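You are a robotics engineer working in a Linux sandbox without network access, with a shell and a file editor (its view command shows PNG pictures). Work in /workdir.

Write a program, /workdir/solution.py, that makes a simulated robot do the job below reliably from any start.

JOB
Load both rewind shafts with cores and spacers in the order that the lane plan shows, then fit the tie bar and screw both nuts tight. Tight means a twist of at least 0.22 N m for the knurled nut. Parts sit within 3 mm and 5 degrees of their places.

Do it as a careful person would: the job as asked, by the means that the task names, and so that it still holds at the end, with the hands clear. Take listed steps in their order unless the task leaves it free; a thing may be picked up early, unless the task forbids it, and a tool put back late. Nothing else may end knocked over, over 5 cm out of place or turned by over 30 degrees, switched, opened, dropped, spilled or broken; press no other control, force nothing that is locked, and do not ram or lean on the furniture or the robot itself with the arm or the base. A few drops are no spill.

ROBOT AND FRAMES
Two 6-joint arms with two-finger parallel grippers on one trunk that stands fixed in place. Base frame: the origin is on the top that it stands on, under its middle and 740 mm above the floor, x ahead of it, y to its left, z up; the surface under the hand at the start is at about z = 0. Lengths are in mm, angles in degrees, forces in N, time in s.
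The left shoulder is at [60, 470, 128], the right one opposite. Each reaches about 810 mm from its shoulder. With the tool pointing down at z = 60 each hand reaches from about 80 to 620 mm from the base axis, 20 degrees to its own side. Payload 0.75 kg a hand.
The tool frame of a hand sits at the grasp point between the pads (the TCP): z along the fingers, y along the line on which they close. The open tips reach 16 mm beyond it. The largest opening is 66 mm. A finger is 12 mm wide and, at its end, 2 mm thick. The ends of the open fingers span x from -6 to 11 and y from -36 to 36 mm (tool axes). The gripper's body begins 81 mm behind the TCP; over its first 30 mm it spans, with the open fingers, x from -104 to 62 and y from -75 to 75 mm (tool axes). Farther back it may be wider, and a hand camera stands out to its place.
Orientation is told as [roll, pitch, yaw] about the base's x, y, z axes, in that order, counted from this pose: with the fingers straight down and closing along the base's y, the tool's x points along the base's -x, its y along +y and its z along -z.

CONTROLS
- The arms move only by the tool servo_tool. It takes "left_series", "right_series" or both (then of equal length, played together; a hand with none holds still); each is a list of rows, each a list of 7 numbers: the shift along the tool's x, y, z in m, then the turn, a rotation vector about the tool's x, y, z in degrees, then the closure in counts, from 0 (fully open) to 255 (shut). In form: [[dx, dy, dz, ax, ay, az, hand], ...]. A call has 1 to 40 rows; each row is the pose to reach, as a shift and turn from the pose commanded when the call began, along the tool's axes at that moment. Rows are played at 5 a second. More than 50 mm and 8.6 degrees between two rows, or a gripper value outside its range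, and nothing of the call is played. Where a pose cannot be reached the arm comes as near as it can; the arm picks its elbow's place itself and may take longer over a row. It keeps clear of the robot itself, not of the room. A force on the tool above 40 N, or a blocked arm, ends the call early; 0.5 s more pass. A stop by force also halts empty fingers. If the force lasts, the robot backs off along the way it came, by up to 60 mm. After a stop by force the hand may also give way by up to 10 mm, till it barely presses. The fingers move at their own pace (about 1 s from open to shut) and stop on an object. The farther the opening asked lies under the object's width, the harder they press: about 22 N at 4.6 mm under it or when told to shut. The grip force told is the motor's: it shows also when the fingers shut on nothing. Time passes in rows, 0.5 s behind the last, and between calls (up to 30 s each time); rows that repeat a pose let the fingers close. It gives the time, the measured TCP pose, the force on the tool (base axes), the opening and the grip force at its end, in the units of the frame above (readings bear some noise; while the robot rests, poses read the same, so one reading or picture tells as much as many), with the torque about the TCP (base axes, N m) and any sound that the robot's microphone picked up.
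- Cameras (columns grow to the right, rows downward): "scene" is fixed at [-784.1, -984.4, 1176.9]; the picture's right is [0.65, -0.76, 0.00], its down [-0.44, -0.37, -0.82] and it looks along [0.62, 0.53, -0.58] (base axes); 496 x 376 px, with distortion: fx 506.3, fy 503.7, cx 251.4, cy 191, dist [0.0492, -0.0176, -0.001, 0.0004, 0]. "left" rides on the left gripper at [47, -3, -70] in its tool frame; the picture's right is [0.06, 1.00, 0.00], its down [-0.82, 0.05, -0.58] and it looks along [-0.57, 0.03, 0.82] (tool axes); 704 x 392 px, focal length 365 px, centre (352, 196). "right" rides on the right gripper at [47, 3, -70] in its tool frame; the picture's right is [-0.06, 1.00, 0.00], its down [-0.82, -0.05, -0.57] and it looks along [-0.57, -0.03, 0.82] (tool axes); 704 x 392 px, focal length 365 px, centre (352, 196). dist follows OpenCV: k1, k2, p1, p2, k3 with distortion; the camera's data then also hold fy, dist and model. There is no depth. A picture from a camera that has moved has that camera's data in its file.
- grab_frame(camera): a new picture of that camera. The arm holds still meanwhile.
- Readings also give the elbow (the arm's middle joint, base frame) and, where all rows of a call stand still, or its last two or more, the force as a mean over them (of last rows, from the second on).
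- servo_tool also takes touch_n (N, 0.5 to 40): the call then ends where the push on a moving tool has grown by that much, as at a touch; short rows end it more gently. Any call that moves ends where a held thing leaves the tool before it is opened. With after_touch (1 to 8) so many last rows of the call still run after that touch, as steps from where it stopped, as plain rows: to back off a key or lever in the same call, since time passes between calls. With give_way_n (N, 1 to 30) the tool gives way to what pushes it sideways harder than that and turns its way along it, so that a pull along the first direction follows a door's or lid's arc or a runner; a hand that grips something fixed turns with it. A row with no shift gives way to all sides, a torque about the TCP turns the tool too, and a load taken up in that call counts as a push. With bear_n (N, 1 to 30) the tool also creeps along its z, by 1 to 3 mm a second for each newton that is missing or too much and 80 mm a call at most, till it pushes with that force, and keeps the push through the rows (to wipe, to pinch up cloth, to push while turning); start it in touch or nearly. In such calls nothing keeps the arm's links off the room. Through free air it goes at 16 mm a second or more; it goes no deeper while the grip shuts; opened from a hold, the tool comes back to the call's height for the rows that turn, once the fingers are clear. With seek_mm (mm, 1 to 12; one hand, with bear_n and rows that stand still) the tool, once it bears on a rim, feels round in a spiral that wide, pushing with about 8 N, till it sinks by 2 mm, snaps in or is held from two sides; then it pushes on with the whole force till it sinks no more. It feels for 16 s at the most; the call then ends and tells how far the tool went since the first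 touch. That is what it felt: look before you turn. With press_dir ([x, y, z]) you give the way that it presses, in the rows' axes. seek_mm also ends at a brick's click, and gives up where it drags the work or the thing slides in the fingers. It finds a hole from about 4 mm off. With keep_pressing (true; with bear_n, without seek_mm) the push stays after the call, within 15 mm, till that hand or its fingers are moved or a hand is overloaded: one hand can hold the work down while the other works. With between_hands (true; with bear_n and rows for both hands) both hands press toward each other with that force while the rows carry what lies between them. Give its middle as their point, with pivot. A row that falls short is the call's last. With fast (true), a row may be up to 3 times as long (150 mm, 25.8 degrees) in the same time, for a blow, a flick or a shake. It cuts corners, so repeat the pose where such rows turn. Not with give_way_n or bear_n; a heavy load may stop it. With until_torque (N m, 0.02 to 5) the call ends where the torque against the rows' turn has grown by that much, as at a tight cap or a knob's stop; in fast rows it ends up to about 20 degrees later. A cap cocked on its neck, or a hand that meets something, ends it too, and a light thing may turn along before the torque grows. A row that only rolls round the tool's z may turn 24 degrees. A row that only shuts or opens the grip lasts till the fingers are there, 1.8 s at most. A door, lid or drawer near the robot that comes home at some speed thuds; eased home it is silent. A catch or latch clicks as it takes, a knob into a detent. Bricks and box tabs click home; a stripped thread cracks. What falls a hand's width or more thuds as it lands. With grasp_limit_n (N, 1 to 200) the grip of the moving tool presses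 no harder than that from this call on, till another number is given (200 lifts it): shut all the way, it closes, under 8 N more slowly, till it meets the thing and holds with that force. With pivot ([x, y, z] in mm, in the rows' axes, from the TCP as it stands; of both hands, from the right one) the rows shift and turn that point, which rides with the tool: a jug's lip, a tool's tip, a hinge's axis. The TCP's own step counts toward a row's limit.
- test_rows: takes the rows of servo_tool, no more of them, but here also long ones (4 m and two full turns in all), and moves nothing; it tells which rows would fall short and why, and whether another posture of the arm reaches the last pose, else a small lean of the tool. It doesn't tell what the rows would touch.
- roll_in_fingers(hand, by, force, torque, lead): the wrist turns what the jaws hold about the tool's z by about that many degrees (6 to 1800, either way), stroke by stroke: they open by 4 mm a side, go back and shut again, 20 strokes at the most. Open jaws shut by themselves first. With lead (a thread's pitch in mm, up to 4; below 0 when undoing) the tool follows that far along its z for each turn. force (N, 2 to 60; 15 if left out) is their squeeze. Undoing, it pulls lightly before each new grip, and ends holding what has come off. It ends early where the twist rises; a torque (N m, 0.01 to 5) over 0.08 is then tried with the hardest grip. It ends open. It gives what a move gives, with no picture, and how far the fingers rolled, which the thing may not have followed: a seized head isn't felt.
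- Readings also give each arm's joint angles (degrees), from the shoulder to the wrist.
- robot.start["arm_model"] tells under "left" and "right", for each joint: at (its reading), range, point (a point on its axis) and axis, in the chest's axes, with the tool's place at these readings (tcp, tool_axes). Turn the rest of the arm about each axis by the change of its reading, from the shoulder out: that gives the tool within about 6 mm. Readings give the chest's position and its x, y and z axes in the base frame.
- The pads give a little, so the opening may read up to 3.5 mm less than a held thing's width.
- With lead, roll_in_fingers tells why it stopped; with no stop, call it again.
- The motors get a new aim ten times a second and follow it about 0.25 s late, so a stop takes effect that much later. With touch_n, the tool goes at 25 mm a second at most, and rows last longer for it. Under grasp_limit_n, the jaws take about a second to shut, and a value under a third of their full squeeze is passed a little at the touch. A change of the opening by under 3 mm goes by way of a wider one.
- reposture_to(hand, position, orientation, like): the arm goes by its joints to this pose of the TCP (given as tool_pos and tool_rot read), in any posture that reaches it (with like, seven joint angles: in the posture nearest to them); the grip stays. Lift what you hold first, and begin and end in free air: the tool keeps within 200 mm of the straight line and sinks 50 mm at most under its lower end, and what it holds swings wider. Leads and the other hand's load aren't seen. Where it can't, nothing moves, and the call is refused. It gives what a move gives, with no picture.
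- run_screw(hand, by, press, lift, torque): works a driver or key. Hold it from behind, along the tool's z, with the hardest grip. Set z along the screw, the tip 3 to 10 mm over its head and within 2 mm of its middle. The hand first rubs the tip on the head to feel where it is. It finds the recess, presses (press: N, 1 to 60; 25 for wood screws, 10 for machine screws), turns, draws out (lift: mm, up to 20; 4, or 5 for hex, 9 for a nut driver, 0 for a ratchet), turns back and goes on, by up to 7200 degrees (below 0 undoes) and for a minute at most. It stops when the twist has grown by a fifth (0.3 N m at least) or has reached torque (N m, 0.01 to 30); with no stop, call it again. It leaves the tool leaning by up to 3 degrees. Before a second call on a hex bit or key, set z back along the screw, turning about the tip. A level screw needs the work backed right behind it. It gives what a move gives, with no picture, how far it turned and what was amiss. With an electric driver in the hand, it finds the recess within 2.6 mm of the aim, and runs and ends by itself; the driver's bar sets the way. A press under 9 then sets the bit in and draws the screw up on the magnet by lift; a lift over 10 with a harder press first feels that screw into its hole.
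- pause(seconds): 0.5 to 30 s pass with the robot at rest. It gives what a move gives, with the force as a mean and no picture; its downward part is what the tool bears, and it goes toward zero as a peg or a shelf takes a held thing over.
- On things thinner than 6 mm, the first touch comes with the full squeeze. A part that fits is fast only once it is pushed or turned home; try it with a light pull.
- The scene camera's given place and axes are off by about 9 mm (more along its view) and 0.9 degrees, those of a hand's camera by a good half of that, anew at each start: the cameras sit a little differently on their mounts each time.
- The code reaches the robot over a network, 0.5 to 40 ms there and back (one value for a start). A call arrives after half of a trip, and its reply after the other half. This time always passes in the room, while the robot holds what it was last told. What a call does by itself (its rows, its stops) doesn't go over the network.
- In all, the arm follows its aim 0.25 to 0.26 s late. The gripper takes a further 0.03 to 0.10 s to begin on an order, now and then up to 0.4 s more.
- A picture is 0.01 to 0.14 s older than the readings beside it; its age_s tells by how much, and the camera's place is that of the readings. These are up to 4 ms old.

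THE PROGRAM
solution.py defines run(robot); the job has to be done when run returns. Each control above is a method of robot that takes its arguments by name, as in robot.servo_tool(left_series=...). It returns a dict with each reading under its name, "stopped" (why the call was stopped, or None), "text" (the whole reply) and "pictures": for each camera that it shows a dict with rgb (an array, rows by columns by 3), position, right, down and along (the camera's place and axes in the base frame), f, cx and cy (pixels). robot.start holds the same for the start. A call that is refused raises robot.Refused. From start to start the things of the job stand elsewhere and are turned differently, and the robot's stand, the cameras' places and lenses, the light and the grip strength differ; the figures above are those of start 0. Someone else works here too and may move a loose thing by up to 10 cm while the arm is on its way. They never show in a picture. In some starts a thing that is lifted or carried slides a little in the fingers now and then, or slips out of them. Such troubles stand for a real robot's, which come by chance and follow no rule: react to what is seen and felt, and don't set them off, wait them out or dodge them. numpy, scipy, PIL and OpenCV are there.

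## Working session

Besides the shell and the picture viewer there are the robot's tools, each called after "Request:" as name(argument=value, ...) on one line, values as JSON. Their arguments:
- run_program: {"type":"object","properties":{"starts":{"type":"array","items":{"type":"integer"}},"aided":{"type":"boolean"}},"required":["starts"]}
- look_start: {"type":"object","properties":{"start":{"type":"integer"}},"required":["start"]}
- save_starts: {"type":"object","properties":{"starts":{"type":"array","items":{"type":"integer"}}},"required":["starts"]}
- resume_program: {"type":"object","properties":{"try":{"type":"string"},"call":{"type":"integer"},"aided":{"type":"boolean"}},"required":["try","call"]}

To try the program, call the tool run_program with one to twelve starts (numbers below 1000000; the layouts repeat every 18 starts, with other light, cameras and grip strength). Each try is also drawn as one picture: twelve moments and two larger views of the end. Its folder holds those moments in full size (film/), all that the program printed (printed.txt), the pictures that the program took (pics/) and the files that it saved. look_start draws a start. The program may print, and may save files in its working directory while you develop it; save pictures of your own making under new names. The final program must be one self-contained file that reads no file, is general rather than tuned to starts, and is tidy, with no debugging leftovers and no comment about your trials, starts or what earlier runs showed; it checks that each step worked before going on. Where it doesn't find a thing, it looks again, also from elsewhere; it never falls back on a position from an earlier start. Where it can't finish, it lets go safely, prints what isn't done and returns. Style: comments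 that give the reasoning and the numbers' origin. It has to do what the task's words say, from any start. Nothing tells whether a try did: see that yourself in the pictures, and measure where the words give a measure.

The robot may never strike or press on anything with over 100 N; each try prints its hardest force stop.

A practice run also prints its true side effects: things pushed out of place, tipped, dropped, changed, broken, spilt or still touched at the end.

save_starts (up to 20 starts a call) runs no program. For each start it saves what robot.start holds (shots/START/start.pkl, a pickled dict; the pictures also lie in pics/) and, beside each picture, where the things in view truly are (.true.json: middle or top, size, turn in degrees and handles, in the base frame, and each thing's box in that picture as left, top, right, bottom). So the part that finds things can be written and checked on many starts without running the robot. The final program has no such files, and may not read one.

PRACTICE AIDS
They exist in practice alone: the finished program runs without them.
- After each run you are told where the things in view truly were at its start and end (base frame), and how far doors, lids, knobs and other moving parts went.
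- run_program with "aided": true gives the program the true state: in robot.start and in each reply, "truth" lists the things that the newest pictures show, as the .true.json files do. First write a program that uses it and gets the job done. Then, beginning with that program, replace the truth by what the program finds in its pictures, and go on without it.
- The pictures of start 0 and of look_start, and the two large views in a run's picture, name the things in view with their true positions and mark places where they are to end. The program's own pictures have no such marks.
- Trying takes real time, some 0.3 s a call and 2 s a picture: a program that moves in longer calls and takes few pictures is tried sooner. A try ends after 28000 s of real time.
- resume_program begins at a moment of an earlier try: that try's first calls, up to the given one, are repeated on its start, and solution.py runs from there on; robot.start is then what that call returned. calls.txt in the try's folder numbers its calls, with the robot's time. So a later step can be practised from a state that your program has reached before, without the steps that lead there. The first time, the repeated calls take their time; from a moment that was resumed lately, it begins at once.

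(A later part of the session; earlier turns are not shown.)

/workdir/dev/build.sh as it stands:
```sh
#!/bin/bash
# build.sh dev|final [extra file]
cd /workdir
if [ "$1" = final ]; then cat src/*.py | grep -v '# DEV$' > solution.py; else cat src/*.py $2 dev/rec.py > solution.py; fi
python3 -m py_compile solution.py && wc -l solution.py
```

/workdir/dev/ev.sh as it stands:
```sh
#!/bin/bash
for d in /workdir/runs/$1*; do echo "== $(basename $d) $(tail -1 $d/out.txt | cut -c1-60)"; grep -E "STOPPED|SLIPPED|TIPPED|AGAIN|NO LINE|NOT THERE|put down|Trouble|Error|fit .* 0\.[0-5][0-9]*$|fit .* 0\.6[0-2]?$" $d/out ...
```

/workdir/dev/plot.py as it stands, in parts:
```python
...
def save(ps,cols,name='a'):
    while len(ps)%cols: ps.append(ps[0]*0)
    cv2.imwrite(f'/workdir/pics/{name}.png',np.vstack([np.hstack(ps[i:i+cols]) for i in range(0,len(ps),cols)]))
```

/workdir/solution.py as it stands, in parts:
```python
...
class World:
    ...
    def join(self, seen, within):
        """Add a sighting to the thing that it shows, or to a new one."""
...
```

```bash
cd /workdir && dev/build.sh final && cmp solution.py dev/final_043.py && echo same && cat runs/043_start207/pics/486_right.json | head -30 && cat > dev/seq.py <<'E'
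import sys, glob, json, numpy as np
for d in sorted(glob.glob(f'/workdir/runs/{sys.argv[1]}_*')):
    s=[]
    for f in sorted(glob.glob(d+'/pics/*.json'), key=lambda f:int(f.split('/')[-1].split('_')[0])):
        n=f.split('/')[-1]
        if n.startswith('000') or 'true' in n: continue
        j=json.load(open(f)); p=j['position']
        s.append((int(n.split('_')[0]),p))
    low=[(n,p) for n,p in s if p[2]<160]
    print(d[-8:], 'pics',len(s),'low',len(low), ''.join('L' if p[2]<160 else ('H' if p[2]>320 else ('m' if p[2]<268 else 'r')) for n,p in s[25:]))
E
python3 dev/seq.py 043; python3 dev/seq.py 042; dev/ev.sh 042 | cut -c1-200 | head -60
```

```text
1486 solution.py
same
{"position": [334.0, -117.2, 247.8], "right": [-0.7601, 0.6495, 0.0175], "down": [0.54, 0.6164, 0.5732], "along": [0.3615, 0.4451, -0.8192], "f": 365.2, "cx": 352.0, "cy": 196.0, "age_s": 0.051}start200 pics 96 low 17 LHLrmmmrLrmmrLrmmmrLrmmrLrmmmrLrmmrLmmmrLrmmrLrmmrLrmmrLrmmmLrmmLLLHLrm
start201 pics 107 low 19 LrmmmrLrmmrLrmmmrLLLHLrmmmmmrLrmmmmrLrmmrLmmmmmmrLmmmmrLmmmmrLrmmrLrmmmmLrmLLLHLrm
start202 pics 99 low 17 LrmmrLrmmrLrmmmrLrmmrLrmmmmLLLHLrmmmrLrmmrLmmmrLmmmmrLrmmrLrmmrLrmmmLrmLrm
start203 pics 99 low 20 LrmmmmmrLrmmrLrmmrLrmmrLrmmrLrmmrLLrmmrLmmmrLmmmmrLLLHLrmmrLrmmmLrmLLLHLrm
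start204 pics 90 low 13 LrmmrLrmmmrLrmmrLrmmmrLrmmrLrmmmrLmmmrLrmmrLrmmrLrmmrLrmmmLrmLrmm
start205 pics 93 low 13 LrmmmrLrmmrLrmmrLrmmrLrmmmmmrLrmmrLmmmmrLmmmmrLrmmrLmmmrLrmmmmLrmLrm
start206 pics 109 low 22 LrmmmmmmmmrLmmmrLrmmrLmmmmmmmrLrmmrLmmmmrLLLHLrmmrLrmmrLLLHLrmmrLmmmrLrmmmLrmLLLHLrm
start207 pics 100 low 16 LmmmmmmrLrmmrLrmmmrLrmmrLmmmrLrmmrLmmmrLmmmmmLLHLrmmrLrmmrLmmmmrLrmmmLrmLrm
start208 pics 93 low 13 LrmmrLrmmmrLrmmrLrmmrLrmmmmmrLrmmrLrmmrLrmmrLrmmrLmmmmmmrLrmmmLrmLrm
start209 pics 107 low 22 LrmmmrLrmmrLrmmrLrmmrLrmmrLrmmrLmmmrLmmmmmLLHLrmmrLrmmmmmrLrmmrLrmmmLLLHLrmLLLHLrm
start210 pics 97 low 16 LrmmmmmrLrmmrLrmmrLrmmrLmmmmmmrLrmmrLrmmrLLLHLrmmrLmmmrLmmmrLrmmmLrmLrmm
start211 pics 96 low 19 LrmmrLrmmrLrmmrLrmmrLmmmrLrmmmrLmmmmrLrmmrLrmmrLrmmrLrmmmLLLHLrmLLLHLrm
_start49 pics 104 low 20 LrmmrLrmmrLrmmrLrmmmmmrLmmmrLrmmrLmmmmmmmmrLrmmrLHLrmmrLrmmrLrmmmLLLHLrmLLLHLrm
_start56 pics 92 low 16 LrmmrLrmmrLrmmmrLrmmrLrmmmrLrmmrLmmmrLrmmrLrmmrLrmmrLmmmmLrmLLLHLrm
_start57 pics 103 low 20 LrmmrLrmmrLrmmmrLLLHLrmmrLLrmmmmmmmrLrmmrLmmmrLmmmmrLmmmmrLrmmrLrmmmLrmLLLHLrm
_start64 pics 89 low 13 LrmmrLrmmrLrmmrLrmmrLrmmrLrmmrLrmmrLrmmrLrmmmmmrLmmmrLrmmmLrmLrm
_start65 pics 106 low 23 LrmmmrLrmmrLrmmrLrmmrLrmmrLrmmrLmmmrLmmmmmLLHLrmmrLHLrmmrLrmmrLrmmmLLLHLrmLLLHLrm
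_start66 pics 90 low 16 LrmmrLrmmrLrmmrLrmmrLmmmrLrmmrLrmmrLLLHLrmmrLmmmrLmmmrLrmmmLrmLrm
_start67 pics 99 low 20 LLrmmmmmrLrmmrLrmmrLrmmrLmmmrLrmmrLmmmmrLrmmrLrmmrLrmmrLrmmmLLLHLrmLLLHLrm
_start68 pics 104 low 17 LrmmrLrmmmrLmmmrLmmmmmmmLLHLrmmmrLrmmrLrmmrLmmmrLmmmmmmrLHLrmmrLrmmrLrmmmLrmLrm
_start69 pics 102 low 20 LrmmrLrmmrLrmmmrLrmmrLHLrmmrLrmmrLrmmmrLrmmrLrmmmmmmrLLLHLrmmrLrmmmLrmLLLHLrm
_start70 pics 110 low 22 LmmmmmmmrLrmmrLrmmrLrmmrLmmmmmmmrLrmmrLrmmrLrmmrLmmmmLLHLmmmrLLLHLrmmrLrmmmLrmLLLHLrm
_start71 pics 88 low 14 LrmmrLrmmrLrmmrLrmmrLrmmrLrmmrLmmmrLLrmmmrLrmmrLrmmrLrmmmLrmLrm
_start72 pics 102 low 16 LrmmmrLrmmrLrmmrLrmmrLrmmmrLmmmrLmmmrLmmmmmLLHLrmmrLrmmmmmmrLrmmrLrmmmmLrmLrm
== 042_start49 [618 1132s] real 1434.45 cpu 108.11
[129 257s] TIPPED -8.44
[247 490s] NOT THERE [('spacer 30 mm', array([ 370.49, -230.42])), ('nut', array([ 356.1 , -142.39]))]
[321 629s] put down [180. 100.   0.] 160
[442 848s] put down [180. -25.   0.] -135
[469 901s] fit nut [ 1.93  0.05  2.09 18.05 -0.01] 0.3
== 042_start56 [623 1085s] real 1359.06 cpu 94.79
[312 603s] fit nut [ 1.86 -0.03  2.18 19.22 -0.03] 0.27
[414 782s] put down [230. -75.   0.] 60
== 042_start57 [686 1185s] real 1506.36 cpu 109.64
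[123 240s] put down [230.   0.   0.] -85
[157 322s] NOT THERE [('core 22 mm', array([229.85,   0.52])), ('core 15 mm', array([452.23, 138.29]))]
[492 890s] put down [230. -75.   0.] -65
== 042_start64 [597 1047s] real 1278.95 cpu 95.23
[254 496s] TIPPED -5.91
[319 605s] fit nut [ 1.26  0.65  4.25 24.2  -0.03] 0.41
[357 710s] SLIPPED nut 28.3 [332.23  91.53 148.41]
[453 821s] fit nut [ 2.86  0.08  0.9  17.24 -0.05] 0.42
== 042_start65 [592 1095s] real 1345.47 cpu 113.87
[231 453s] TIPPED -5.61
[233 457s] NO LINE UP [60.95 52.68 19.24  0.54 89.53 -0.75]
[234 457s] put down [205.  75.   0.] -70
[270 532s] NOT THERE [('spacer 15 mm', array([ 435.43, -282.71])), ('core 30 mm', array([204.74,  75.21]))]
[337 656s] put down [230.  25.   0.] 65
[455 868s] put down [230. -75.   0.] 60
== 042_start66 [558 988s] real 1249.95 cpu 93.96
[206 390s] put down [205. -25.   0.] -75
== 042_start67 [603 1083s] real 1388.26 cpu 108.29
[58 105s] NOT THERE [('tie bar', array([108.31,   7.68])), ('core 15 mm', array([327.43, 200.3 ]))]
[72 134s] TIPPED -9.49
[307 600s] put down [180. 100.   0.] 175
[333 652s] fit nut [ 2.34  0.15  2.6  20.68 -0.18] 0.38
[445 830s] put down [180. -25.   0.] -135
[467 875s] fit nut [ 1.75 -0.01  2.32 17.39  0.08] 0.39
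== 042_start68 [610 1100s] real 1451.98 cpu 104.31
[134 258s] TIPPED -5.73
[141 270s] TIPPED -10.29
[143 274s] NO LINE UP [ 58.18  56.95  11.41   2.06 106.44   7.77]
[144 274s] put down [130. -75.   0.] -65
[270 520s] TIPPED -5.81
[288 554s] NOT THERE [('core 22 mm', array([129.54, -74.41])), ('core 22 mm', array([99.49, 40.01]))]
[380 718s] fit nut [ 2.09 -0.15  2.38 19.69  0.02] 0.37
[467 885s] fit nut [ 1.75 -0.07  2.23 17.05  0.17] 0.38
== 042_start69 [570 1036s] real 1295.38 cpu 112.03
[142 275s] NOT THERE [('spacer 30 mm', array([ 430.38, -316.08])), ('spacer 22 mm', array([ 453.9 , -437.52]))]
[248 481s] TIPPED -7.09
[271 518s] put down [180.  75.   0.] -70
[431 802s] put down [180. -75.   0.] -70
== 042_start70 [654 1166s] real 1439.81 cpu 110.9
[70 125s] TIPPED -13.02
[162 313s] TIPPED -5.88
[250 489s] TIPPED -9.66
[252 492s] NO LINE UP [ 58.01  57.23  10.79   0.05 109.95  -4.82]
[253 492s] put down [230.  25.   0.] -70
[292 575s] put down [230.  25.   0.] -65
[476 888s] put down [ 230. -125.    0.] -75
[499 935s] fit nut [ 2.42  0.18  1.4  16.91 -0.1 ] 0.41
== 042_start71 [490 946s] real 1124.39 cpu 99.54
[205 421s] NOT THERE [('nut', array([ 405.35, -230.23])), ('core 30 mm', array([270.06, 268.9 ]))]
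[388 764s] fit nut [ 2.36  0.09  0.97 17.36 -0.01] 0.31
```

Request:
run_program(starts=[1212,1213,1214,1215,1216,1217,1218,1219,1220,1221,1222,1223])

```text
start 1212: the program ran to its end; ended at 1137 s after 694 calls; force stops 0; side effects: none; picture: runs/045_start1212/film.png
truly, at the start (base frame, mm): narrow core middle [435.0, 193.0, 8.0], turned -4.0 degrees; narrow spacer middle [345.0, -165.0, 8.0], turned -2.0 degrees; medium spacer middle [262.0, -212.0, 11.0], turned -150.0 degrees; medium core middle [403.0, 458.0, 11.0], turned 12.0 degrees; narrow core middle [471.0, 94.0, 8.0], turned 164.0 degrees; narrow spacer middle [416.0, -327.0, 8.0], turned 51.0 degrees; wide spacer middle [495.0, 0.0, 15.0], turned 103.0 degrees; wide core middle [210.0, 103.0, 15.0], turned -82.0 degrees; medium core middle [246.0, -318.0, 11.0], turned -172.0 degrees; medium spacer middle [171.0, 187.0, 11.0], turned -136.0 degrees; tie bar middle [185.0, -42.0, 6.0], turned 70.0 degrees; knurled nut middle [373.0, 312.0, 9.0], turned -115.0 degrees; knurled nut middle [484.0, -190.0, 9.0], turned 132.0 degrees; leaflet middle [661.0, 214.0, 133.0], turned -91.0 degrees
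truly, at the end (base frame, mm): narrow core middle [364.0, 88.0, 27.0], turned 15.0 degrees; narrow spacer middle [364.0, -28.0, 27.0], turned 11.0 degrees; medium spacer middle [364.0, -28.0, 112.0], turned -135.0 degrees; medium core middle [364.0, 88.0, 112.0], turned -35.0 degrees; narrow core middle [364.0, 88.0, 64.0], turned 159.0 degrees; narrow spacer middle [364.0, -28.0, 64.0], turned 62.0 degrees; wide spacer middle [364.0, 88.0, 86.0], turned 115.0 degrees; wide core middle [364.0, -28.0, 86.0], turned -106.0 degrees; medium core middle [364.0, -28.0, 46.0], turned -156.0 degrees; medium spacer middle [364.0, 88.0, 46.0], turned -117.0 degrees; tie bar middle [363.0, 30.0, 129.0], turned 90.0 degrees; knurled nut middle [364.0, 88.0, 143.0], turned 138.0 degrees; knurled nut middle [364.0, -28.0, 143.0], turned 18.0 degrees

start 1213: the program ran to its end; ended at 1108 s after 602 calls; force stops 0; side effects: none; picture: runs/045_start1213/film.png
truly, at the start (base frame, mm): narrow core middle [269.0, 84.0, 8.0], turned -53.0 degrees; narrow spacer middle [401.0, -337.0, 8.0], turned 109.0 degrees; medium spacer middle [180.0, 86.0, 11.0], turned 138.0 degrees; medium core middle [493.0, 343.0, 11.0], turned -145.0 degrees; narrow core middle [310.0, 259.0, 8.0], turned -56.0 degrees; narrow spacer middle [356.0, -215.0, 8.0], turned 125.0 degrees; wide spacer middle [132.0, -296.0, 15.0], turned -59.0 degrees; wide core middle [445.0, 161.0, 15.0], turned 63.0 degrees; medium core middle [222.0, -386.0, 11.0], turned -80.0 degrees; medium spacer middle [497.0, 52.0, 11.0], turned -111.0 degrees; tie bar middle [185.0, -77.0, 6.0], turned 117.0 degrees; knurled nut middle [215.0, 257.0, 9.0], turned 79.0 degrees; knurled nut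 middle [456.0, -254.0, 9.0], turned 122.0 degrees; lane plan middle [667.0, -258.0, 133.0], turned -90.0 degrees; leaflet middle [663.0, 159.0, 133.0], turned -92.0 degrees
truly, at the end (base frame, mm): narrow spacer middle [364.0, -78.0, 64.0], turned 133.0 degrees; medium spacer middle [364.0, 38.0, 46.0], turned 163.0 degrees; medium core middle [364.0, 38.0, 112.0], turned -153.0 degrees; narrow spacer middle [364.0, -78.0, 27.0], turned 138.0 degrees; wide spacer middle [364.0, 38.0, 86.0], turned -89.0 degrees; wide core middle [364.0, -78.0, 86.0], turned 17.0 degrees; medium core middle [364.0, -78.0, 46.0], turned -52.0 degrees; medium spacer middle [364.0, -78.0, 112.0], turned -110.0 degrees; tie bar middle [363.0, -21.0, 129.0], turned 90.0 degrees; knurled nut middle [364.0, 38.0, 143.0], turned -8.0 degrees; knurled nut middle [364.0, -78.0, 143.0], turned 4.0 degrees

start 1214: the program ran to its end; ended at 1372 s after 782 calls; force stops 0; side effects: none; picture: runs/045_start1214/film.png
truly, at the start (base frame, mm): narrow core middle [214.0, 268.0, 8.0], turned 73.0 degrees; narrow spacer middle [371.0, -277.0, 8.0], turned -28.0 degrees; medium spacer middle [310.0, -84.0, 11.0], turned 162.0 degrees; medium core middle [84.0, 166.0, 11.0], turned -38.0 degrees; narrow spacer middle [221.0, -240.0, 8.0], turned 26.0 degrees; wide spacer middle [333.0, -172.0, 15.0], turned 27.0 degrees; wide core middle [478.0, 474.0, 15.0], turned -142.0 degrees; medium core middle [515.0, -66.0, 11.0], turned 167.0 degrees; medium spacer middle [394.0, 297.0, 11.0], turned 9.0 degrees; tie bar middle [201.0, 49.0, 6.0], turned -72.0 degrees; knurled nut middle [476.0, 83.0, 9.0], turned 141.0 degrees; knurled nut middle [465.0, -146.0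, 9.0], turned 130.0 degrees; leaflet middle [663.0, 280.0, 133.0], turned -88.0 degrees; lane plan middle [663.0, -160.0, 133.0], turned -90.0 degrees
truly, at the end (base frame, mm): narrow core middle [364.0, 138.0, 27.0], turned 79.0 degrees; narrow spacer middle [364.0, 22.0, 64.0], turned -2.0 degrees; medium spacer middle [364.0, 22.0, 112.0], turned 161.0 degrees; medium core middle [364.0, 22.0, 46.0], turned -7.0 degrees; narrow core middle [364.0, 138.0, 64.0], turned -2.0 degrees; narrow spacer middle [364.0, 22.0, 27.0], turned 24.0 degrees; wide spacer middle [364.0, 138.0, 86.0], turned 102.0 degrees; wide core middle [364.0, 22.0, 86.0], turned -109.0 degrees; medium core middle [364.0, 138.0, 112.0], turned -125.0 degrees; medium spacer middle [364.0, 138.0, 46.0], turned -8.0 degrees; tie bar middle [363.0, 80.0, 129.0], turned -90.0 degrees; knurled nut middle [364.0, 138.0, 143.0], turned 52.0 degrees; knurled nut middle [364.0, 22.0, 144.0], turned 72.0 degrees

start 1215: the program ran to its end; ended at 1165 s after 658 calls; force stops 0; side effects: none; picture: runs/045_start1215/film.png
truly, at the start (base frame, mm): narrow core middle [512.0, 122.0, 8.0], turned -80.0 degrees; narrow spacer middle [308.0, -443.0, 8.0], turned 99.0 degrees; medium spacer middle [278.0, 187.0, 11.0], turned -137.0 degrees; medium core middle [79.0, 177.0, 11.0], turned -51.0 degrees; narrow core middle [481.0, 44.0, 8.0], turned -67.0 degrees; narrow spacer middle [313.0, -350.0, 8.0], turned 108.0 degrees; wide spacer middle [172.0, -230.0, 15.0], turned -135.0 degrees; wide core middle [312.0, 307.0, 15.0], turned -71.0 degrees; medium core middle [183.0, -147.0, 11.0], turned -175.0 degrees; medium spacer middle [392.0, 301.0, 11.0], turned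 -174.0 degrees; tie bar middle [458.0, -173.0, 6.0], turned -87.0 degrees; knurled nut middle [474.0, 206.0, 9.0], turned 6.0 degrees; knurled nut middle [376.0, -206.0, 9.0], turned 97.0 degrees; leaflet middle [671.0, 231.0, 133.0], turned -90.0 degrees
truly, at the end (base frame, mm): narrow core middle [364.0, 38.0, 27.0], turned -97.0 degrees; narrow spacer middle [364.0, -78.0, 64.0], turned 153.0 degrees; medium spacer middle [364.0, 38.0, 46.0], turned -138.0 degrees; medium core middle [364.0, 38.0, 112.0], turned -7.0 degrees; narrow core middle [364.0, 38.0, 64.0], turned -104.0 degrees; narrow spacer middle [364.0, -78.0, 27.0], turned 132.0 degrees; wide spacer middle [364.0, 38.0, 86.0], turned -161.0 degrees; wide core middle [364.0, -78.0, 86.0], turned -133.0 degrees; medium core middle [364.0, -78.0, 46.0], turned 170.0 degrees; medium spacer middle [364.0, -78.0, 112.0], turned 152.0 degrees; tie bar middle [363.0, -20.0, 129.0], turned -90.0 degrees; knurled nut middle [364.0, 38.0, 143.0], turned -87.0 degrees; lane plan middle [613.0, -331.0, 133.0], turned -85.0 degrees

start 1216: the program ran to its end; ended at 1051 s after 579 calls; force stops 0; side effects: none; picture: runs/045_start1216/film.png
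truly, at the start (base frame, mm): narrow core middle [168.0, 303.0, 8.0], turned -165.0 degrees; narrow spacer middle [75.0, -98.0, 8.0], turned -53.0 degrees; medium spacer middle [450.0, 17.0, 11.0], turned -42.0 degrees; medium core middle [425.0, 355.0, 11.0], turned 31.0 degrees; narrow core middle [248.0, 197.0, 8.0], turned 3.0 degrees; narrow spacer middle [204.0, -162.0, 8.0], turned 110.0 degrees; wide spacer middle [202.0, -28.0, 15.0], turned 68.0 degrees; wide core middle [256.0, 279.0, 15.0], turned 99.0 degrees; medium core middle [452.0, -126.0, 11.0], turned 167.0 degrees; medium spacer middle [418.0, 153.0, 11.0], turned -130.0 degrees; tie bar middle [102.0, 92.0, 6.0], turned -100.0 degrees; knurled nut middle [196.0, 77.0, 9.0], turned 165.0 degrees; knurled nut middle [345.0, -175.0, 9.0], turned -70.0 degrees; leaflet middle [615.0, 202.0, 133.0], turned -92.0 degrees
truly, at the end (base frame, mm): narrow spacer middle [314.0, -28.0, 64.0], turned 18.0 degrees; medium spacer middle [314.0, -28.0, 112.0], turned -55.0 degrees; medium core middle [314.0, 88.0, 112.0], turned 19.0 degrees; narrow core middle [314.0, 88.0, 64.0], turned 40.0 degrees; narrow spacer middle [314.0, -28.0, 27.0], turned 106.0 degrees; wide spacer middle [314.0, 88.0, 86.0], turned 51.0 degrees; wide core middle [314.0, -28.0, 86.0], turned 80.0 degrees; medium core middle [314.0, -28.0, 46.0], turned 168.0 degrees; medium spacer middle [314.0, 88.0, 46.0], turned -149.0 degrees; tie bar middle [313.0, 31.0, 129.0], turned -90.0 degrees; knurled nut middle [314.0, 88.0, 143.0], turned 140.0 degrees; knurled nut middle [314.0, -28.0, 144.0], turned -170.0 degrees

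start 1217: the program ran to its end; ended at 1167 s after 638 calls; force stops 0; side effects: none; picture: runs/045_start1217/film.png
truly, at the start (base frame, mm): narrow core middle [233.0, 125.0, 8.0], turned -104.0 degrees; narrow spacer middle [502.0, -164.0, 8.0], turned -52.0 degrees; medium spacer middle [362.0, -187.0, 11.0], turned 8.0 degrees; medium core middle [512.0, 147.0, 11.0], turned -56.0 degrees; narrow core middle [515.0, 288.0, 8.0], turned 44.0 degrees; narrow spacer middle [435.0, -281.0, 8.0], turned 98.0 degrees; wide spacer middle [252.0, -281.0, 15.0], turned 84.0 degrees; wide core middle [394.0, 152.0, 15.0], turned 147.0 degrees; medium core middle [332.0, -258.0, 11.0], turned 179.0 degrees; medium spacer middle [414.0, 285.0, 11.0], turned 68.0 degrees; tie bar middle [189.0, -93.0, 6.0], turned -115.0 degrees; knurled nut middle [455.0, 8.0, 9.0], turned -44.0 degrees; knurled nut middle [380.0, -385.0, 9.0], turned 33.0 degrees; lane plan middle [666.0, -268.0, 133.0], turned -89.0 degrees; leaflet middle [663.0, 230.0, 133.0], turned -90.0 degrees
truly, at the end (base frame, mm): narrow core middle [364.0, 38.0, 27.0], turned -95.0 degrees; narrow spacer middle [364.0, -78.0, 27.0], turned -53.0 degrees; medium spacer middle [364.0, -78.0, 112.0], turned 1.0 degrees; medium core middle [364.0, 38.0, 112.0], turned -65.0 degrees; narrow core middle [364.0, 38.0, 64.0], turned 39.0 degrees; narrow spacer middle [363.0, -78.0, 64.0], turned 97.0 degrees; wide spacer middle [364.0, 38.0, 86.0], turned 97.0 degrees; wide core middle [364.0, -78.0, 86.0], turned 90.0 degrees; medium core middle [364.0, -78.0, 46.0], turned -175.0 degrees; medium spacer middle [364.0, 38.0, 46.0], turned 60.0 degrees; tie bar middle [363.0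, -21.0, 129.0], turned -90.0 degrees; knurled nut middle [364.0, -78.0, 143.0], turned 149.0 degrees; knurled nut middle [364.0, 38.0, 143.0], turned 11.0 degrees

start 1218: the program ran to its end; ended at 1015 s after 574 calls; force stops 0; side effects: none; picture: runs/045_start1218/film.png
truly, at the start (base frame, mm): narrow core middle [184.0, -11.0, 8.0], turned 62.0 degrees; narrow spacer middle [213.0, -479.0, 8.0], turned -95.0 degrees; medium spacer middle [124.0, -310.0, 11.0], turned -75.0 degrees; medium core middle [454.0, 272.0, 11.0], turned 171.0 degrees; narrow core middle [378.0, 117.0, 8.0], turned -69.0 degrees; narrow spacer middle [442.0, -301.0, 8.0], turned -161.0 degrees; wide spacer middle [477.0, -149.0, 15.0], turned -109.0 degrees; wide core middle [318.0, 290.0, 15.0], turned 58.0 degrees; medium core middle [268.0, -255.0, 11.0], turned 177.0 degrees; medium spacer middle [495.0, 26.0, 11.0], turned 76.0 degrees; tie bar middle [129.0, -171.0, 6.0], turned -122.0 degrees; knurled nut middle [285.0, 21.0, 9.0], turned 17.0 degrees; knurled nut middle [475.0, -384.0, 9.0], turned 136.0 degrees; leaflet middle [667.0, 76.0, 133.0], turned -90.0 degrees
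truly, at the end (base frame, mm): narrow core middle [364.0, -62.0, 27.0], turned 36.0 degrees; narrow spacer middle [364.0, -178.0, 64.0], turned -31.0 degrees; medium spacer middle [364.0, -62.0, 46.0], turned -89.0 degrees; medium core middle [364.0, -62.0, 112.0], turned 141.0 degrees; narrow core middle [364.0, -62.0, 64.0], turned -78.0 degrees; narrow spacer middle [364.0, -178.0, 27.0], turned -162.0 degrees; wide spacer middle [364.0, -62.0, 86.0], turned -104.0 degrees; wide core middle [364.0, -178.0, 86.0], turned -10.0 degrees; medium core middle [364.0, -178.0, 46.0], turned -149.0 degrees; medium spacer middle [364.0, -178.0, 112.0], turned 71.0 degrees; tie bar middle [363.0, -120.0, 129.0], turned -90.0 degrees; knurled nut middle [364.0, -62.0, 143.0], turned -121.0 degrees; knurled nut middle [364.0, -178.0, 143.0], turned 19.0 degrees; lane plan middle [652.0, -432.0, 133.0], turned -90.0 degrees

start 1219: the program ran to its end; ended at 1300 s after 811 calls; force stops 0; side effects: none; picture: runs/045_start1219/film.png
truly, at the start (base frame, mm): narrow core middle [446.0, -36.0, 8.0], turned -126.0 degrees; narrow spacer middle [214.0, -166.0, 8.0], turned 124.0 degrees; medium spacer middle [361.0, -370.0, 11.0], turned -123.0 degrees; medium core middle [215.0, 291.0, 11.0], turned -13.0 degrees; narrow core middle [293.0, 278.0, 8.0], turned 106.0 degrees; narrow spacer middle [59.0, -203.0, 8.0], turned -175.0 degrees; wide spacer middle [369.0, -237.0, 15.0], turned 96.0 degrees; wide core middle [434.0, 103.0, 15.0], turned 159.0 degrees; medium core middle [445.0, -190.0, 11.0], turned -31.0 degrees; medium spacer middle [422.0, 262.0, 11.0], turned 161.0 degrees; tie bar middle [137.0, 55.0, 6.0], turned -119.0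 degrees; knurled nut middle [99.0, 338.0, 9.0], turned 107.0 degrees; knurled nut middle [355.0, -149.0, 9.0], turned 37.0 degrees; leaflet middle [609.0, 255.0, 133.0], turned -93.0 degrees; lane plan middle [602.0, -186.0, 133.0], turned -90.0 degrees
truly, at the end (base frame, mm): narrow core middle [314.0, 88.0, 64.0], turned -102.0 degrees; narrow spacer middle [314.0, -28.0, 27.0], turned 119.0 degrees; medium spacer middle [314.0, -28.0, 112.0], turned -76.0 degrees; medium core middle [314.0, 88.0, 112.0], turned -22.0 degrees; narrow core middle [314.0, 88.0, 27.0], turned 82.0 degrees; narrow spacer middle [314.0, -28.0, 64.0], turned 160.0 degrees; wide spacer middle [314.0, 88.0, 86.0], turned 126.0 degrees; wide core middle [314.0, -28.0, 86.0], turned 134.0 degrees; medium core middle [314.0, -28.0, 46.0], turned -12.0 degrees; medium spacer middle [314.0, 88.0, 46.0], turned 144.0 degrees; tie bar middle [313.0, 31.0, 129.0], turned -90.0 degrees; knurled nut middle [314.0, -28.0, 144.0], turned 158.0 degrees; knurled nut middle [314.0, 88.0, 143.0], turned 81.0 degrees

start 1220: the program ran to its end; ended at 1235 s after 709 calls; force stops 0; side effects: none; picture: runs/045_start1220/film.png
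truly, at the start (base frame, mm): narrow core middle [139.0, 140.0, 8.0], turned 90.0 degrees; narrow spacer middle [435.0, -315.0, 8.0], turned -49.0 degrees; medium spacer middle [118.0, -136.0, 11.0], turned 88.0 degrees; medium core middle [278.0, 218.0, 11.0], turned -12.0 degrees; narrow core middle [356.0, 226.0, 8.0], turned 82.0 degrees; narrow spacer middle [327.0, -342.0, 8.0], turned 160.0 degrees; wide spacer middle [485.0, 34.0, 15.0], turned 119.0 degrees; wide core middle [164.0, 288.0, 15.0], turned 84.0 degrees; medium core middle [101.0, 37.0, 11.0], turned -65.0 degrees; medium spacer middle [464.0, -92.0, 11.0], turned 163.0 degrees; tie bar middle [246.0, 10.0, 6.0], turned 83.0 degrees; knurled nut middle [377.0, 312.0, 9.0], turned -134.0 degrees; knurled nut middle [362.0, -165.0, 9.0], turned 13.0 degrees; lane plan middle [637.0, -262.0, 133.0], turned -95.0 degrees
truly, at the end (base frame, mm): narrow core middle [364.0, 88.0, 27.0], turned 114.0 degrees; narrow spacer middle [364.0, -28.0, 64.0], turned -29.0 degrees; medium spacer middle [364.0, 88.0, 46.0], turned 121.0 degrees; medium core middle [364.0, -28.0, 46.0], turned -55.0 degrees; narrow core middle [364.0, 88.0, 64.0], turned 100.0 degrees; narrow spacer middle [364.0, -28.0, 27.0], turned -161.0 degrees; wide spacer middle [364.0, 88.0, 86.0], turned 125.0 degrees; wide core middle [364.0, -28.0, 86.0], turned 85.0 degrees; medium core middle [364.0, 88.0, 112.0], turned -125.0 degrees; medium spacer middle [364.0, -28.0, 112.0], turned -141.0 degrees; tie bar middle [363.0, 31.0, 129.0], turned 90.0 degrees; knurled nut middle [364.0, 88.0, 144.0], turned 134.0 degrees; knurled nut middle [364.0, -28.0, 144.0], turned -80.0 degrees

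start 1221: the program ran to its end; ended at 1108 s after 642 calls; force stops 0; side effects: none; picture: runs/045_start1221/film.png
truly, at the start (base frame, mm): narrow core middle [154.0, 125.0, 8.0], turned 28.0 degrees; narrow spacer middle [153.0, -223.0, 8.0], turned 131.0 degrees; medium spacer middle [447.0, -435.0, 11.0], turned 179.0 degrees; medium core middle [274.0, 106.0, 11.0], turned -21.0 degrees; narrow core middle [309.0, 284.0, 8.0], turned -30.0 degrees; narrow spacer middle [276.0, -484.0, 8.0], turned -47.0 degrees; wide spacer middle [423.0, -313.0, 15.0], turned -34.0 degrees; wide core middle [424.0, -151.0, 15.0], turned 156.0 degrees; medium core middle [229.0, -347.0, 11.0], turned 100.0 degrees; medium spacer middle [137.0, 249.0, 11.0], turned -164.0 degrees; tie bar middle [159.0, -68.0, 6.0], turned -57.0 degrees; knurled nut middle [239.0, 226.0, 9.0], turned -165.0 degrees; knurled nut middle [309.0, -322.0, 9.0], turned -67.0 degrees; lane plan middle [613.0, -297.0, 133.0], turned -90.0 degrees; leaflet middle [576.0, 250.0, 133.0], turned -84.0 degrees
truly, at the end (base frame, mm): narrow core middle [314.0, -12.0, 27.0], turned 45.0 degrees; narrow spacer middle [314.0, -128.0, 27.0], turned 112.0 degrees; medium spacer middle [314.0, -12.0, 46.0], turned -154.0 degrees; medium core middle [314.0, -12.0, 112.0], turned -42.0 degrees; narrow core middle [314.0, -12.0, 64.0], turned -55.0 degrees; narrow spacer middle [314.0, -128.0, 64.0], turned 10.0 degrees; wide spacer middle [314.0, -12.0, 86.0], turned -7.0 degrees; wide core middle [314.0, -128.0, 86.0], turned 170.0 degrees; medium core middle [314.0, -128.0, 46.0], turned 114.0 degrees; medium spacer middle [314.0, -128.0, 112.0], turned 160.0 degrees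; tie bar middle [313.0, -71.0, 129.0], turned -90.0 degrees; knurled nut middle [314.0, -128.0, 143.0], turned 44.0 degrees; knurled nut middle [314.0, -12.0, 143.0], turned -129.0 degrees

start 1222: the program ran to its end; ended at 1133 s after 626 calls; force stops 0; side effects: none; picture: runs/045_start1222/film.png
truly, at the start (base frame, mm): narrow core middle [343.0, 239.0, 8.0], turned -55.0 degrees; narrow spacer middle [321.0, -242.0, 8.0], turned -87.0 degrees; medium spacer middle [387.0, -333.0, 11.0], turned 174.0 degrees; medium core middle [261.0, 153.0, 11.0], turned 2.0 degrees; narrow core middle [513.0, 147.0, 8.0], turned 30.0 degrees; narrow spacer middle [380.0, -414.0, 8.0], turned 41.0 degrees; wide spacer middle [155.0, -343.0, 15.0], turned 69.0 degrees; wide core middle [208.0, 14.0, 15.0], turned 126.0 degrees; medium core middle [488.0, -80.0, 11.0], turned 86.0 degrees; medium spacer middle [418.0, 105.0, 11.0], turned 75.0 degrees; tie bar middle [160.0, -128.0, 6.0], turned -103.0 degrees; knurled nut middle [522.0, 48.0, 9.0], turned -95.0 degrees; knurled nut middle [303.0, -387.0, 9.0], turned 167.0 degrees; lane plan middle [618.0, -347.0, 133.0], turned -91.0 degrees; leaflet middle [669.0, 186.0, 133.0], turned -91.0 degrees
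truly, at the end (base frame, mm): narrow core middle [364.0, -12.0, 27.0], turned -75.0 degrees; narrow spacer middle [364.0, -128.0, 64.0], turned -144.0 degrees; medium spacer middle [364.0, -12.0, 46.0], turned -154.0 degrees; medium core middle [364.0, -13.0, 112.0], turned 3.0 degrees; narrow core middle [364.0, -12.0, 64.0], turned 7.0 degrees; narrow spacer middle [364.0, -128.0, 27.0], turned 51.0 degrees; wide spacer middle [364.0, -12.0, 86.0], turned -51.0 degrees; wide core middle [364.0, -128.0, 86.0], turned 98.0 degrees; medium core middle [364.0, -128.0, 46.0], turned 102.0 degrees; medium spacer middle [364.0, -129.0, 112.0], turned 39.0 degrees; tie bar middle [363.0, -71.0, 129.0], turned -90.0 degrees; knurled nut middle [364.0, -128.0, 143.0], turned 106.0 degrees; knurled nut middle [364.0, -12.0, 143.0], turned 120.0 degrees; lane plan middle [618.0, -347.0, 133.0], turned -91.0 degrees

start 1223: the program ran to its end; ended at 1343 s after 685 calls; force stops 0; side effects: none; picture: runs/045_start1223/film.png
truly, at the start (base frame, mm): narrow core middle [122.0, 119.0, 8.0], turned 107.0 degrees; narrow spacer middle [359.0, -330.0, 8.0], turned -55.0 degrees; medium spacer middle [94.0, -76.0, 11.0], turned -57.0 degrees; medium core middle [291.0, 372.0, 11.0], turned 74.0 degrees; narrow core middle [424.0, -11.0, 8.0], turned 62.0 degrees; narrow spacer middle [190.0, -182.0, 8.0], turned 167.0 degrees; wide spacer middle [328.0, -150.0, 15.0], turned -156.0 degrees; wide core middle [218.0, 254.0, 15.0], turned -5.0 degrees; medium core middle [436.0, -114.0, 11.0], turned -78.0 degrees; medium spacer middle [344.0, 201.0, 11.0], turned -146.0 degrees; tie bar middle [204.0, 81.0, 6.0], turned 86.0 degrees; knurled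 nut middle [144.0, 229.0, 9.0], turned -27.0 degrees; knurled nut middle [406.0, -233.0, 9.0], turned 50.0 degrees; leaflet middle [578.0, 280.0, 133.0], turned -82.0 degrees; lane plan middle [611.0, -213.0, 133.0], turned -91.0 degrees
truly, at the end (base frame, mm): narrow spacer middle [314.0, -28.0, 64.0], turned -24.0 degrees; medium spacer middle [314.0, -28.0, 113.0], turned -1.0 degrees; medium core middle [314.0, 88.0, 112.0], turned 41.0 degrees; narrow core middle [314.0, 88.0, 64.0], turned 57.0 degrees; narrow spacer middle [314.0, -28.0, 27.0], turned 159.0 degrees; wide spacer middle [314.0, 88.0, 86.0], turned -145.0 degrees; wide core middle [314.0, -28.0, 87.0], turned -10.0 degrees; medium core middle [314.0, -28.0, 46.0], turned -73.0 degrees; medium spacer middle [314.0, 88.0, 46.0], turned -135.0 degrees; tie bar middle [313.0, 31.0, 129.0], turned 90.0 degrees; knurled nut middle [314.0, 88.0, 144.0], turned -100.0 degrees; knurled nut middle [314.0, -28.0, 144.0], turned 10.0 degrees; leaflet middle [578.0, 280.0, 133.0], turned -82.0 degrees
Stopped: the nut does not come down on the tie bar. Not done: nut B, last check of nut A.
```

```bash
cd /workdir && for d in runs/045_*; do echo "$d: [$(cat $d/printed.txt | tr '\n' ' ' | cut -c1-300)]"; done; python3 dev/seq.py 045; ls runs/045_start1223/pics/*.png | tail -8; awk 'NR>1{printf "%s:%.1f ", $1, $2-p} {p=$2}' runs/045_start1223/calls.txt | tr ' ' '\n' | tail -n 330 | tr '\n' ' '
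```

```text
runs/045_start1212: []
runs/045_start1213: []
runs/045_start1214: []
runs/045_start1215: []
runs/045_start1216: []
runs/045_start1217: []
runs/045_start1218: []
runs/045_start1219: []
runs/045_start1220: []
runs/045_start1221: []
runs/045_start1222: []
runs/045_start1223: [Stopped: the nut does not come down on the tie bar. Not done: nut B, last check of nut A. ]
tart1212 pics 87 low 13 LrmmrLrmmrLrmmrLrmmrLrmmrLrmmrLmmmrLrmmrLrmmrLrmmmrLrmmmLrmLrm
tart1213 pics 101 low 16 LrmmmrLrmmrLrmmrLrmmrLrmmrLrmmrLmmmmrLmmmmmLLHLrmmmmmrLrmmrLmmmrLrmmmmLrmLrm
tart1214 pics 149 low 29 LrmmrLmmmrLrmmrLmmmmmmrLrmmmmmrLmmmrLLLHLrmmrLrmmmLLHLrmmmLLHLrmmmrLmmmLmLLHHHHmrHHrHHHHHHHmrHHHHHHLrmmrLmmmrLrmmmLrmLLLHLrm
tart1215 pics 102 low 17 LmmmrLrmmrLrmmrLrmmrLmmmrLrmmrLrHHLrmmmrLmmmmmLLHLrmmrLrmmmrLmmmmrLrmmmLrmLrm
tart1216 pics 92 low 14 LrmmrLrmmrLrmmmrLHLrmmmmmrLrmmrLrmmrLrmmrLrmmrLrmmrLmmmrLrmmmLrmLrm
tart1217 pics 107 low 23 LrmmrLrmmrLrmmrLrmmrLLrmmmmmrLrmmrLmmmrLmmmmmLLHLrmmrLrmmrLrmmrLrmmmLLLHLrmLLLHLrm
tart1218 pics 93 low 17 LrmmrLrmmrLrmmrLrmmrLmmmrLrmmrLrHLrmmrLLLHLrmmrLmmmrLmmmrLrmmmLrmLrm
tart1219 pics 131 low 21 LrmmrLrmmrLrmmrLrmmmmmrLHLmmmmmmmrLrmmrLmmmmrLrmmrLrmmrLrmmrLrmmmLLLHLrmmLHHHHHmrHHHHHHHHHHmrHHHHHHLLLHLrm
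tart1220 pics 120 low 19 LrmmrLrmmrLmmmrLmmmmmmmLLHLrmmrLrmmmmmmmmmmmLLHLrmmrLrmmrLmmmrLmmmmmmrLrmmrLrmmrLrmmmmmmmLrmLrm
tart1221 pics 98 low 20 LrmmrLrmmrLrmmmrLrmmrLrmmrLrmmrLrmmrLrmmrLHLrmmrLLLHLrmmrLrmmmLrmLLLHLrmm
tart1222 pics 104 low 20 LHLmmmrLrmmrLrmmrLrmmmmmrLmmmrLrmmrLrmmmmmmmrLrmmrLmmmrLLLHLrmmrLrmmmLrmLLLHLrm
tart1223 pics 149 low 19 LrmmrLrmmrLrmmrLrmmrLrmmrLrmmrLmmmmrLrmmmmmrLrmmmmmrLrmmrLrmmmLrmLrmmmmHHHHHHHmrHHHHHHHHHHmrHHHHHHLHLHLLLHLrmmmmmmmmmmmmmmmm
runs/045_start1223/pics/647_right.png
runs/045_start1223/pics/651_right.png
runs/045_start1223/pics/658_right.png
runs/045_start1223/pics/664_right.png
runs/045_start1223/pics/670_right.png
runs/045_start1223/pics/673_right.png
runs/045_start1223/pics/679_right.png
runs/045_start1223/pics/682_right.png
356:3.1 357:1.9 358:2.4 359:2.4 360:0.7 361:0.8 362:0.8 363:0.7 364:0.8 365:0.7 366:0.7 367:0.9 368:0.7 369:0.8 370:0.7 371:0.7 372:0.7 373:0.8 374:0.7 375:0.7 376:0.8 377:0.7 378:0.7 379:0.8 380:0.7 381:0.7 382:0.8 383:0.7 384:0.7 385:0.8 386:0.7 387:0.7 388:0.8 389:0.7 390:0.7 391:0.8 392:0.7 393:0.9 394:0.8 395:0.7 396:0.7 397:2.2 398:1.5 399:1.4 400:2.5 401:0.7 402:0.8 403:0.8 404:0.7 405:0.7 406:0.8 407:0.7 408:0.7 409:0.8 410:0.7 411:0.7 412:0.8 413:0.7 414:2.1 415:2.0 416:4.4 417:3.2 418:2.5 419:0.1 420:1.8 421:1.6 422:2.5 423:3.8 424:0.0 425:2.3 426:0.0 427:2.9 428:1.9 429:2.0 430:2.8 431:1.5 432:0.0 433:4.0 434:1.4 435:1.3 436:1.3 437:0.1 438:1.7 439:1.3 440:1.4 441:0.0 442:3.5 443:1.9 444:2.1 445:1.5 446:2.9 447:2.8 448:1.5 449:1.4 450:6.1 451:2.5 452:3.3 453:3.0 454:0.0 455:2.4 456:0.1 457:3.4 458:0.0 459:4.2 460:4.8 461:0.1 462:2.6 463:0.0 464:3.3 465:0.0 466:2.5 467:0.0 468:2.8 469:0.0 470:3.0 471:0.0 472:3.9 473:0.0 474:2.3 475:0.0 476:2.3 477:0.0 478:3.6 479:0.0 480:2.3 481:0.0 482:5.1 483:0.0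 484:1.8 485:4.8 486:0.0 487:2.7 488:0.0 489:3.2 490:0.1 491:2.4 492:0.0 493:2.9 494:0.0 495:2.9 496:0.0 497:3.8 498:0.0 499:2.3 500:0.0 501:2.2 502:0.0 503:3.4 504:0.1 505:2.2 506:0.0 507:5.1 508:0.0 509:2.5 510:5.0 511:2.5 512:0.1 513:4.0 514:0.0 515:2.5 516:2.6 517:2.6 518:0.0 519:3.8 520:0.0 521:2.6 522:2.6 523:2.5 524:0.0 525:2.0 526:1.5 527:1.4 528:1.3 529:2.3 530:0.3 531:3.1 532:2.8 533:2.5 534:0.0 535:2.1 536:0.0 537:2.8 538:2.5 539:3.6 540:0.0 541:4.3 542:2.0 543:2.5 544:0.0 545:1.8 546:1.5 547:2.6 548:3.2 549:0.0 550:2.2 551:1.4 552:0.0 553:2.9 554:1.9 555:2.3 556:2.8 557:2.9 558:0.0 559:4.0 560:1.4 561:0.0 562:3.3 563:1.9 564:2.4 565:2.7 566:2.7 567:0.1 568:4.1 569:1.3 570:0.1 571:1.9 572:1.3 573:0.1 574:2.7 575:2.2 576:2.3 577:2.8 578:3.0 579:0.0 580:4.1 581:1.4 582:1.3 583:1.3 584:0.1 585:3.3 586:1.9 587:2.1 588:2.8 589:1.7 590:0.0 591:4.1 592:1.3 593:1.4 594:0.0 595:3.3 596:2.1 597:2.4 598:2.8 599:2.9 600:0.1 601:4.3 602:1.4 603:1.3 604:1.3 605:1.4 606:0.0 607:3.3 608:2.2 609:2.1 610:2.7 611:1.6 612:0.0 613:4.1 614:1.4 615:0.0 616:3.5 617:1.9 618:2.1 619:2.7 620:1.4 621:0.0 622:4.1 623:1.4 624:0.0 625:3.4 626:2.2 627:2.5 628:3.1 629:1.6 630:1.3 631:1.4 632:4.1 633:3.1 634:2.4 635:3.1 636:1.5 637:1.4 638:4.3 639:2.3 640:0.8 641:1.3 642:1.4 643:5.1 644:2.3 645:0.8 646:1.5 647:1.4 648:1.3 649:5.3 650:2.8 651:0.7 652:1.4 653:5.1 654:2.8 655:0.7 656:5.3 657:2.4 658:0.7 659:5.3 660:2.6 661:0.7 662:5.2 663:2.7 664:0.7 665:5.2 666:2.7 667:0.8 668:5.3 669:2.8 670:0.7 671:5.2 672:3.1 673:0.8 674:5.3 675:2.3 676:0.8 677:5.1 678:2.4 679:0.7 680:1.5 681:5.4 682:2.3 683:1.7 684:3.7 685:3.3 
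```

View /workdir/runs/045_start1223/film.png

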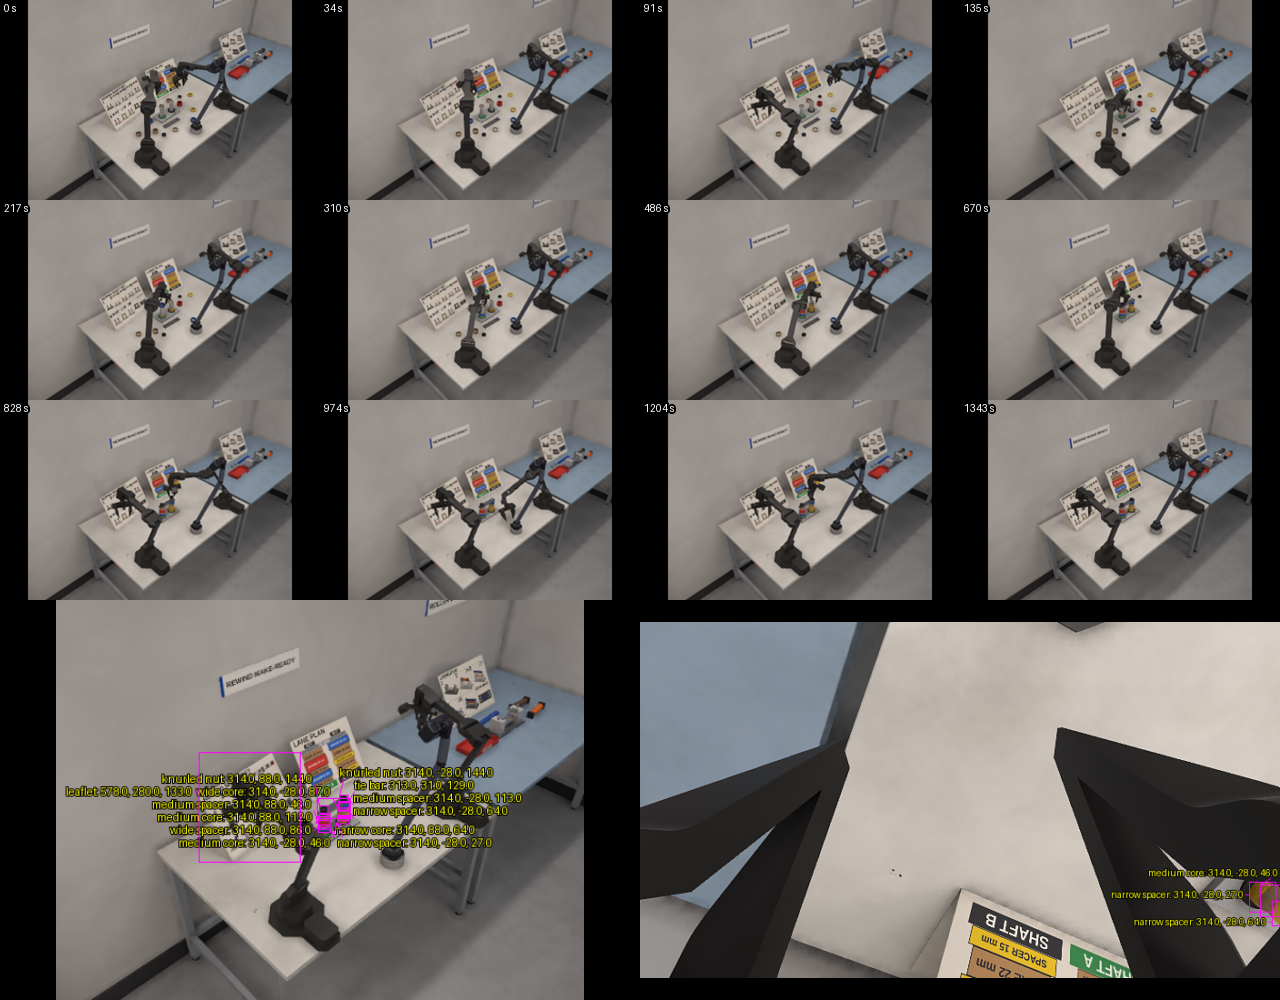

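```bash
cd /workdir && cat > dev/sheet.py <<'E'
import sys, glob, json
from PIL import Image, ImageDraw
d, a, b = sys.argv[1], int(sys.argv[2]), int(sys.argv[3]); zmax=float(sys.argv[4]) if len(sys.argv)>4 else 1e9
fs=sorted(glob.glob(f'/workdir/runs/{d}/pics/*.png'), key=lambda f:int(f.split('/')[-1].split('_')[0]))
fs=[f for f in fs if a<=int(f.split('/')[-1].split('_')[0])<=b and json.load(open(f[:-3]+'json'))['position'][2]<zmax]
w,h,c=352,196,4
W=Image.new('RGB',(w*c,h*((len(fs)+c-1)//c)))
for i,f in enumerate(fs):
    im=Image.open(f).convert('RGB').resize((w,h)); p=json.load(open(f[:-3]+'json'))['position']
    ImageDraw.Draw(im).text((3,3),f.split('/')[-1][:-4]+' '+str([round(x) for x in p]),fill=(255,0,255))
    W.paste(im,((i%c)*w,(i//c)*h))
W.save('/tmp/sheet.png'); print(len(fs))
E
ls runs/045_start1223/pics/*.png | sed 's/.*\///;s/.png//' | tail -62 | tr '\n' ' '; python3 dev/sheet.py 045_start1223 470 690 300
```

```text
356_left 363_left 365_left 470_right 475_right 477_right 484_right 489_right 493_right 507_right 509_right 511_right 514_left 516_left 518_left 520_left 522_left 524_left 526_left 528_left 530_left 532_left 534_left 537_left 540_right 542_right 544_right 546_right 548_right 550_right 552_right 554_right 556_right 558_right 560_right 562_right 567_right 569_right 573_right 575_right 579_right 589_right 591_right 596_right 600_right 605_right 608_right 614_right 617_right 623_right 627_right 630_right 636_right 641_right 647_right 651_right 658_right 664_right 670_right 673_right 679_right 682_right 33
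```

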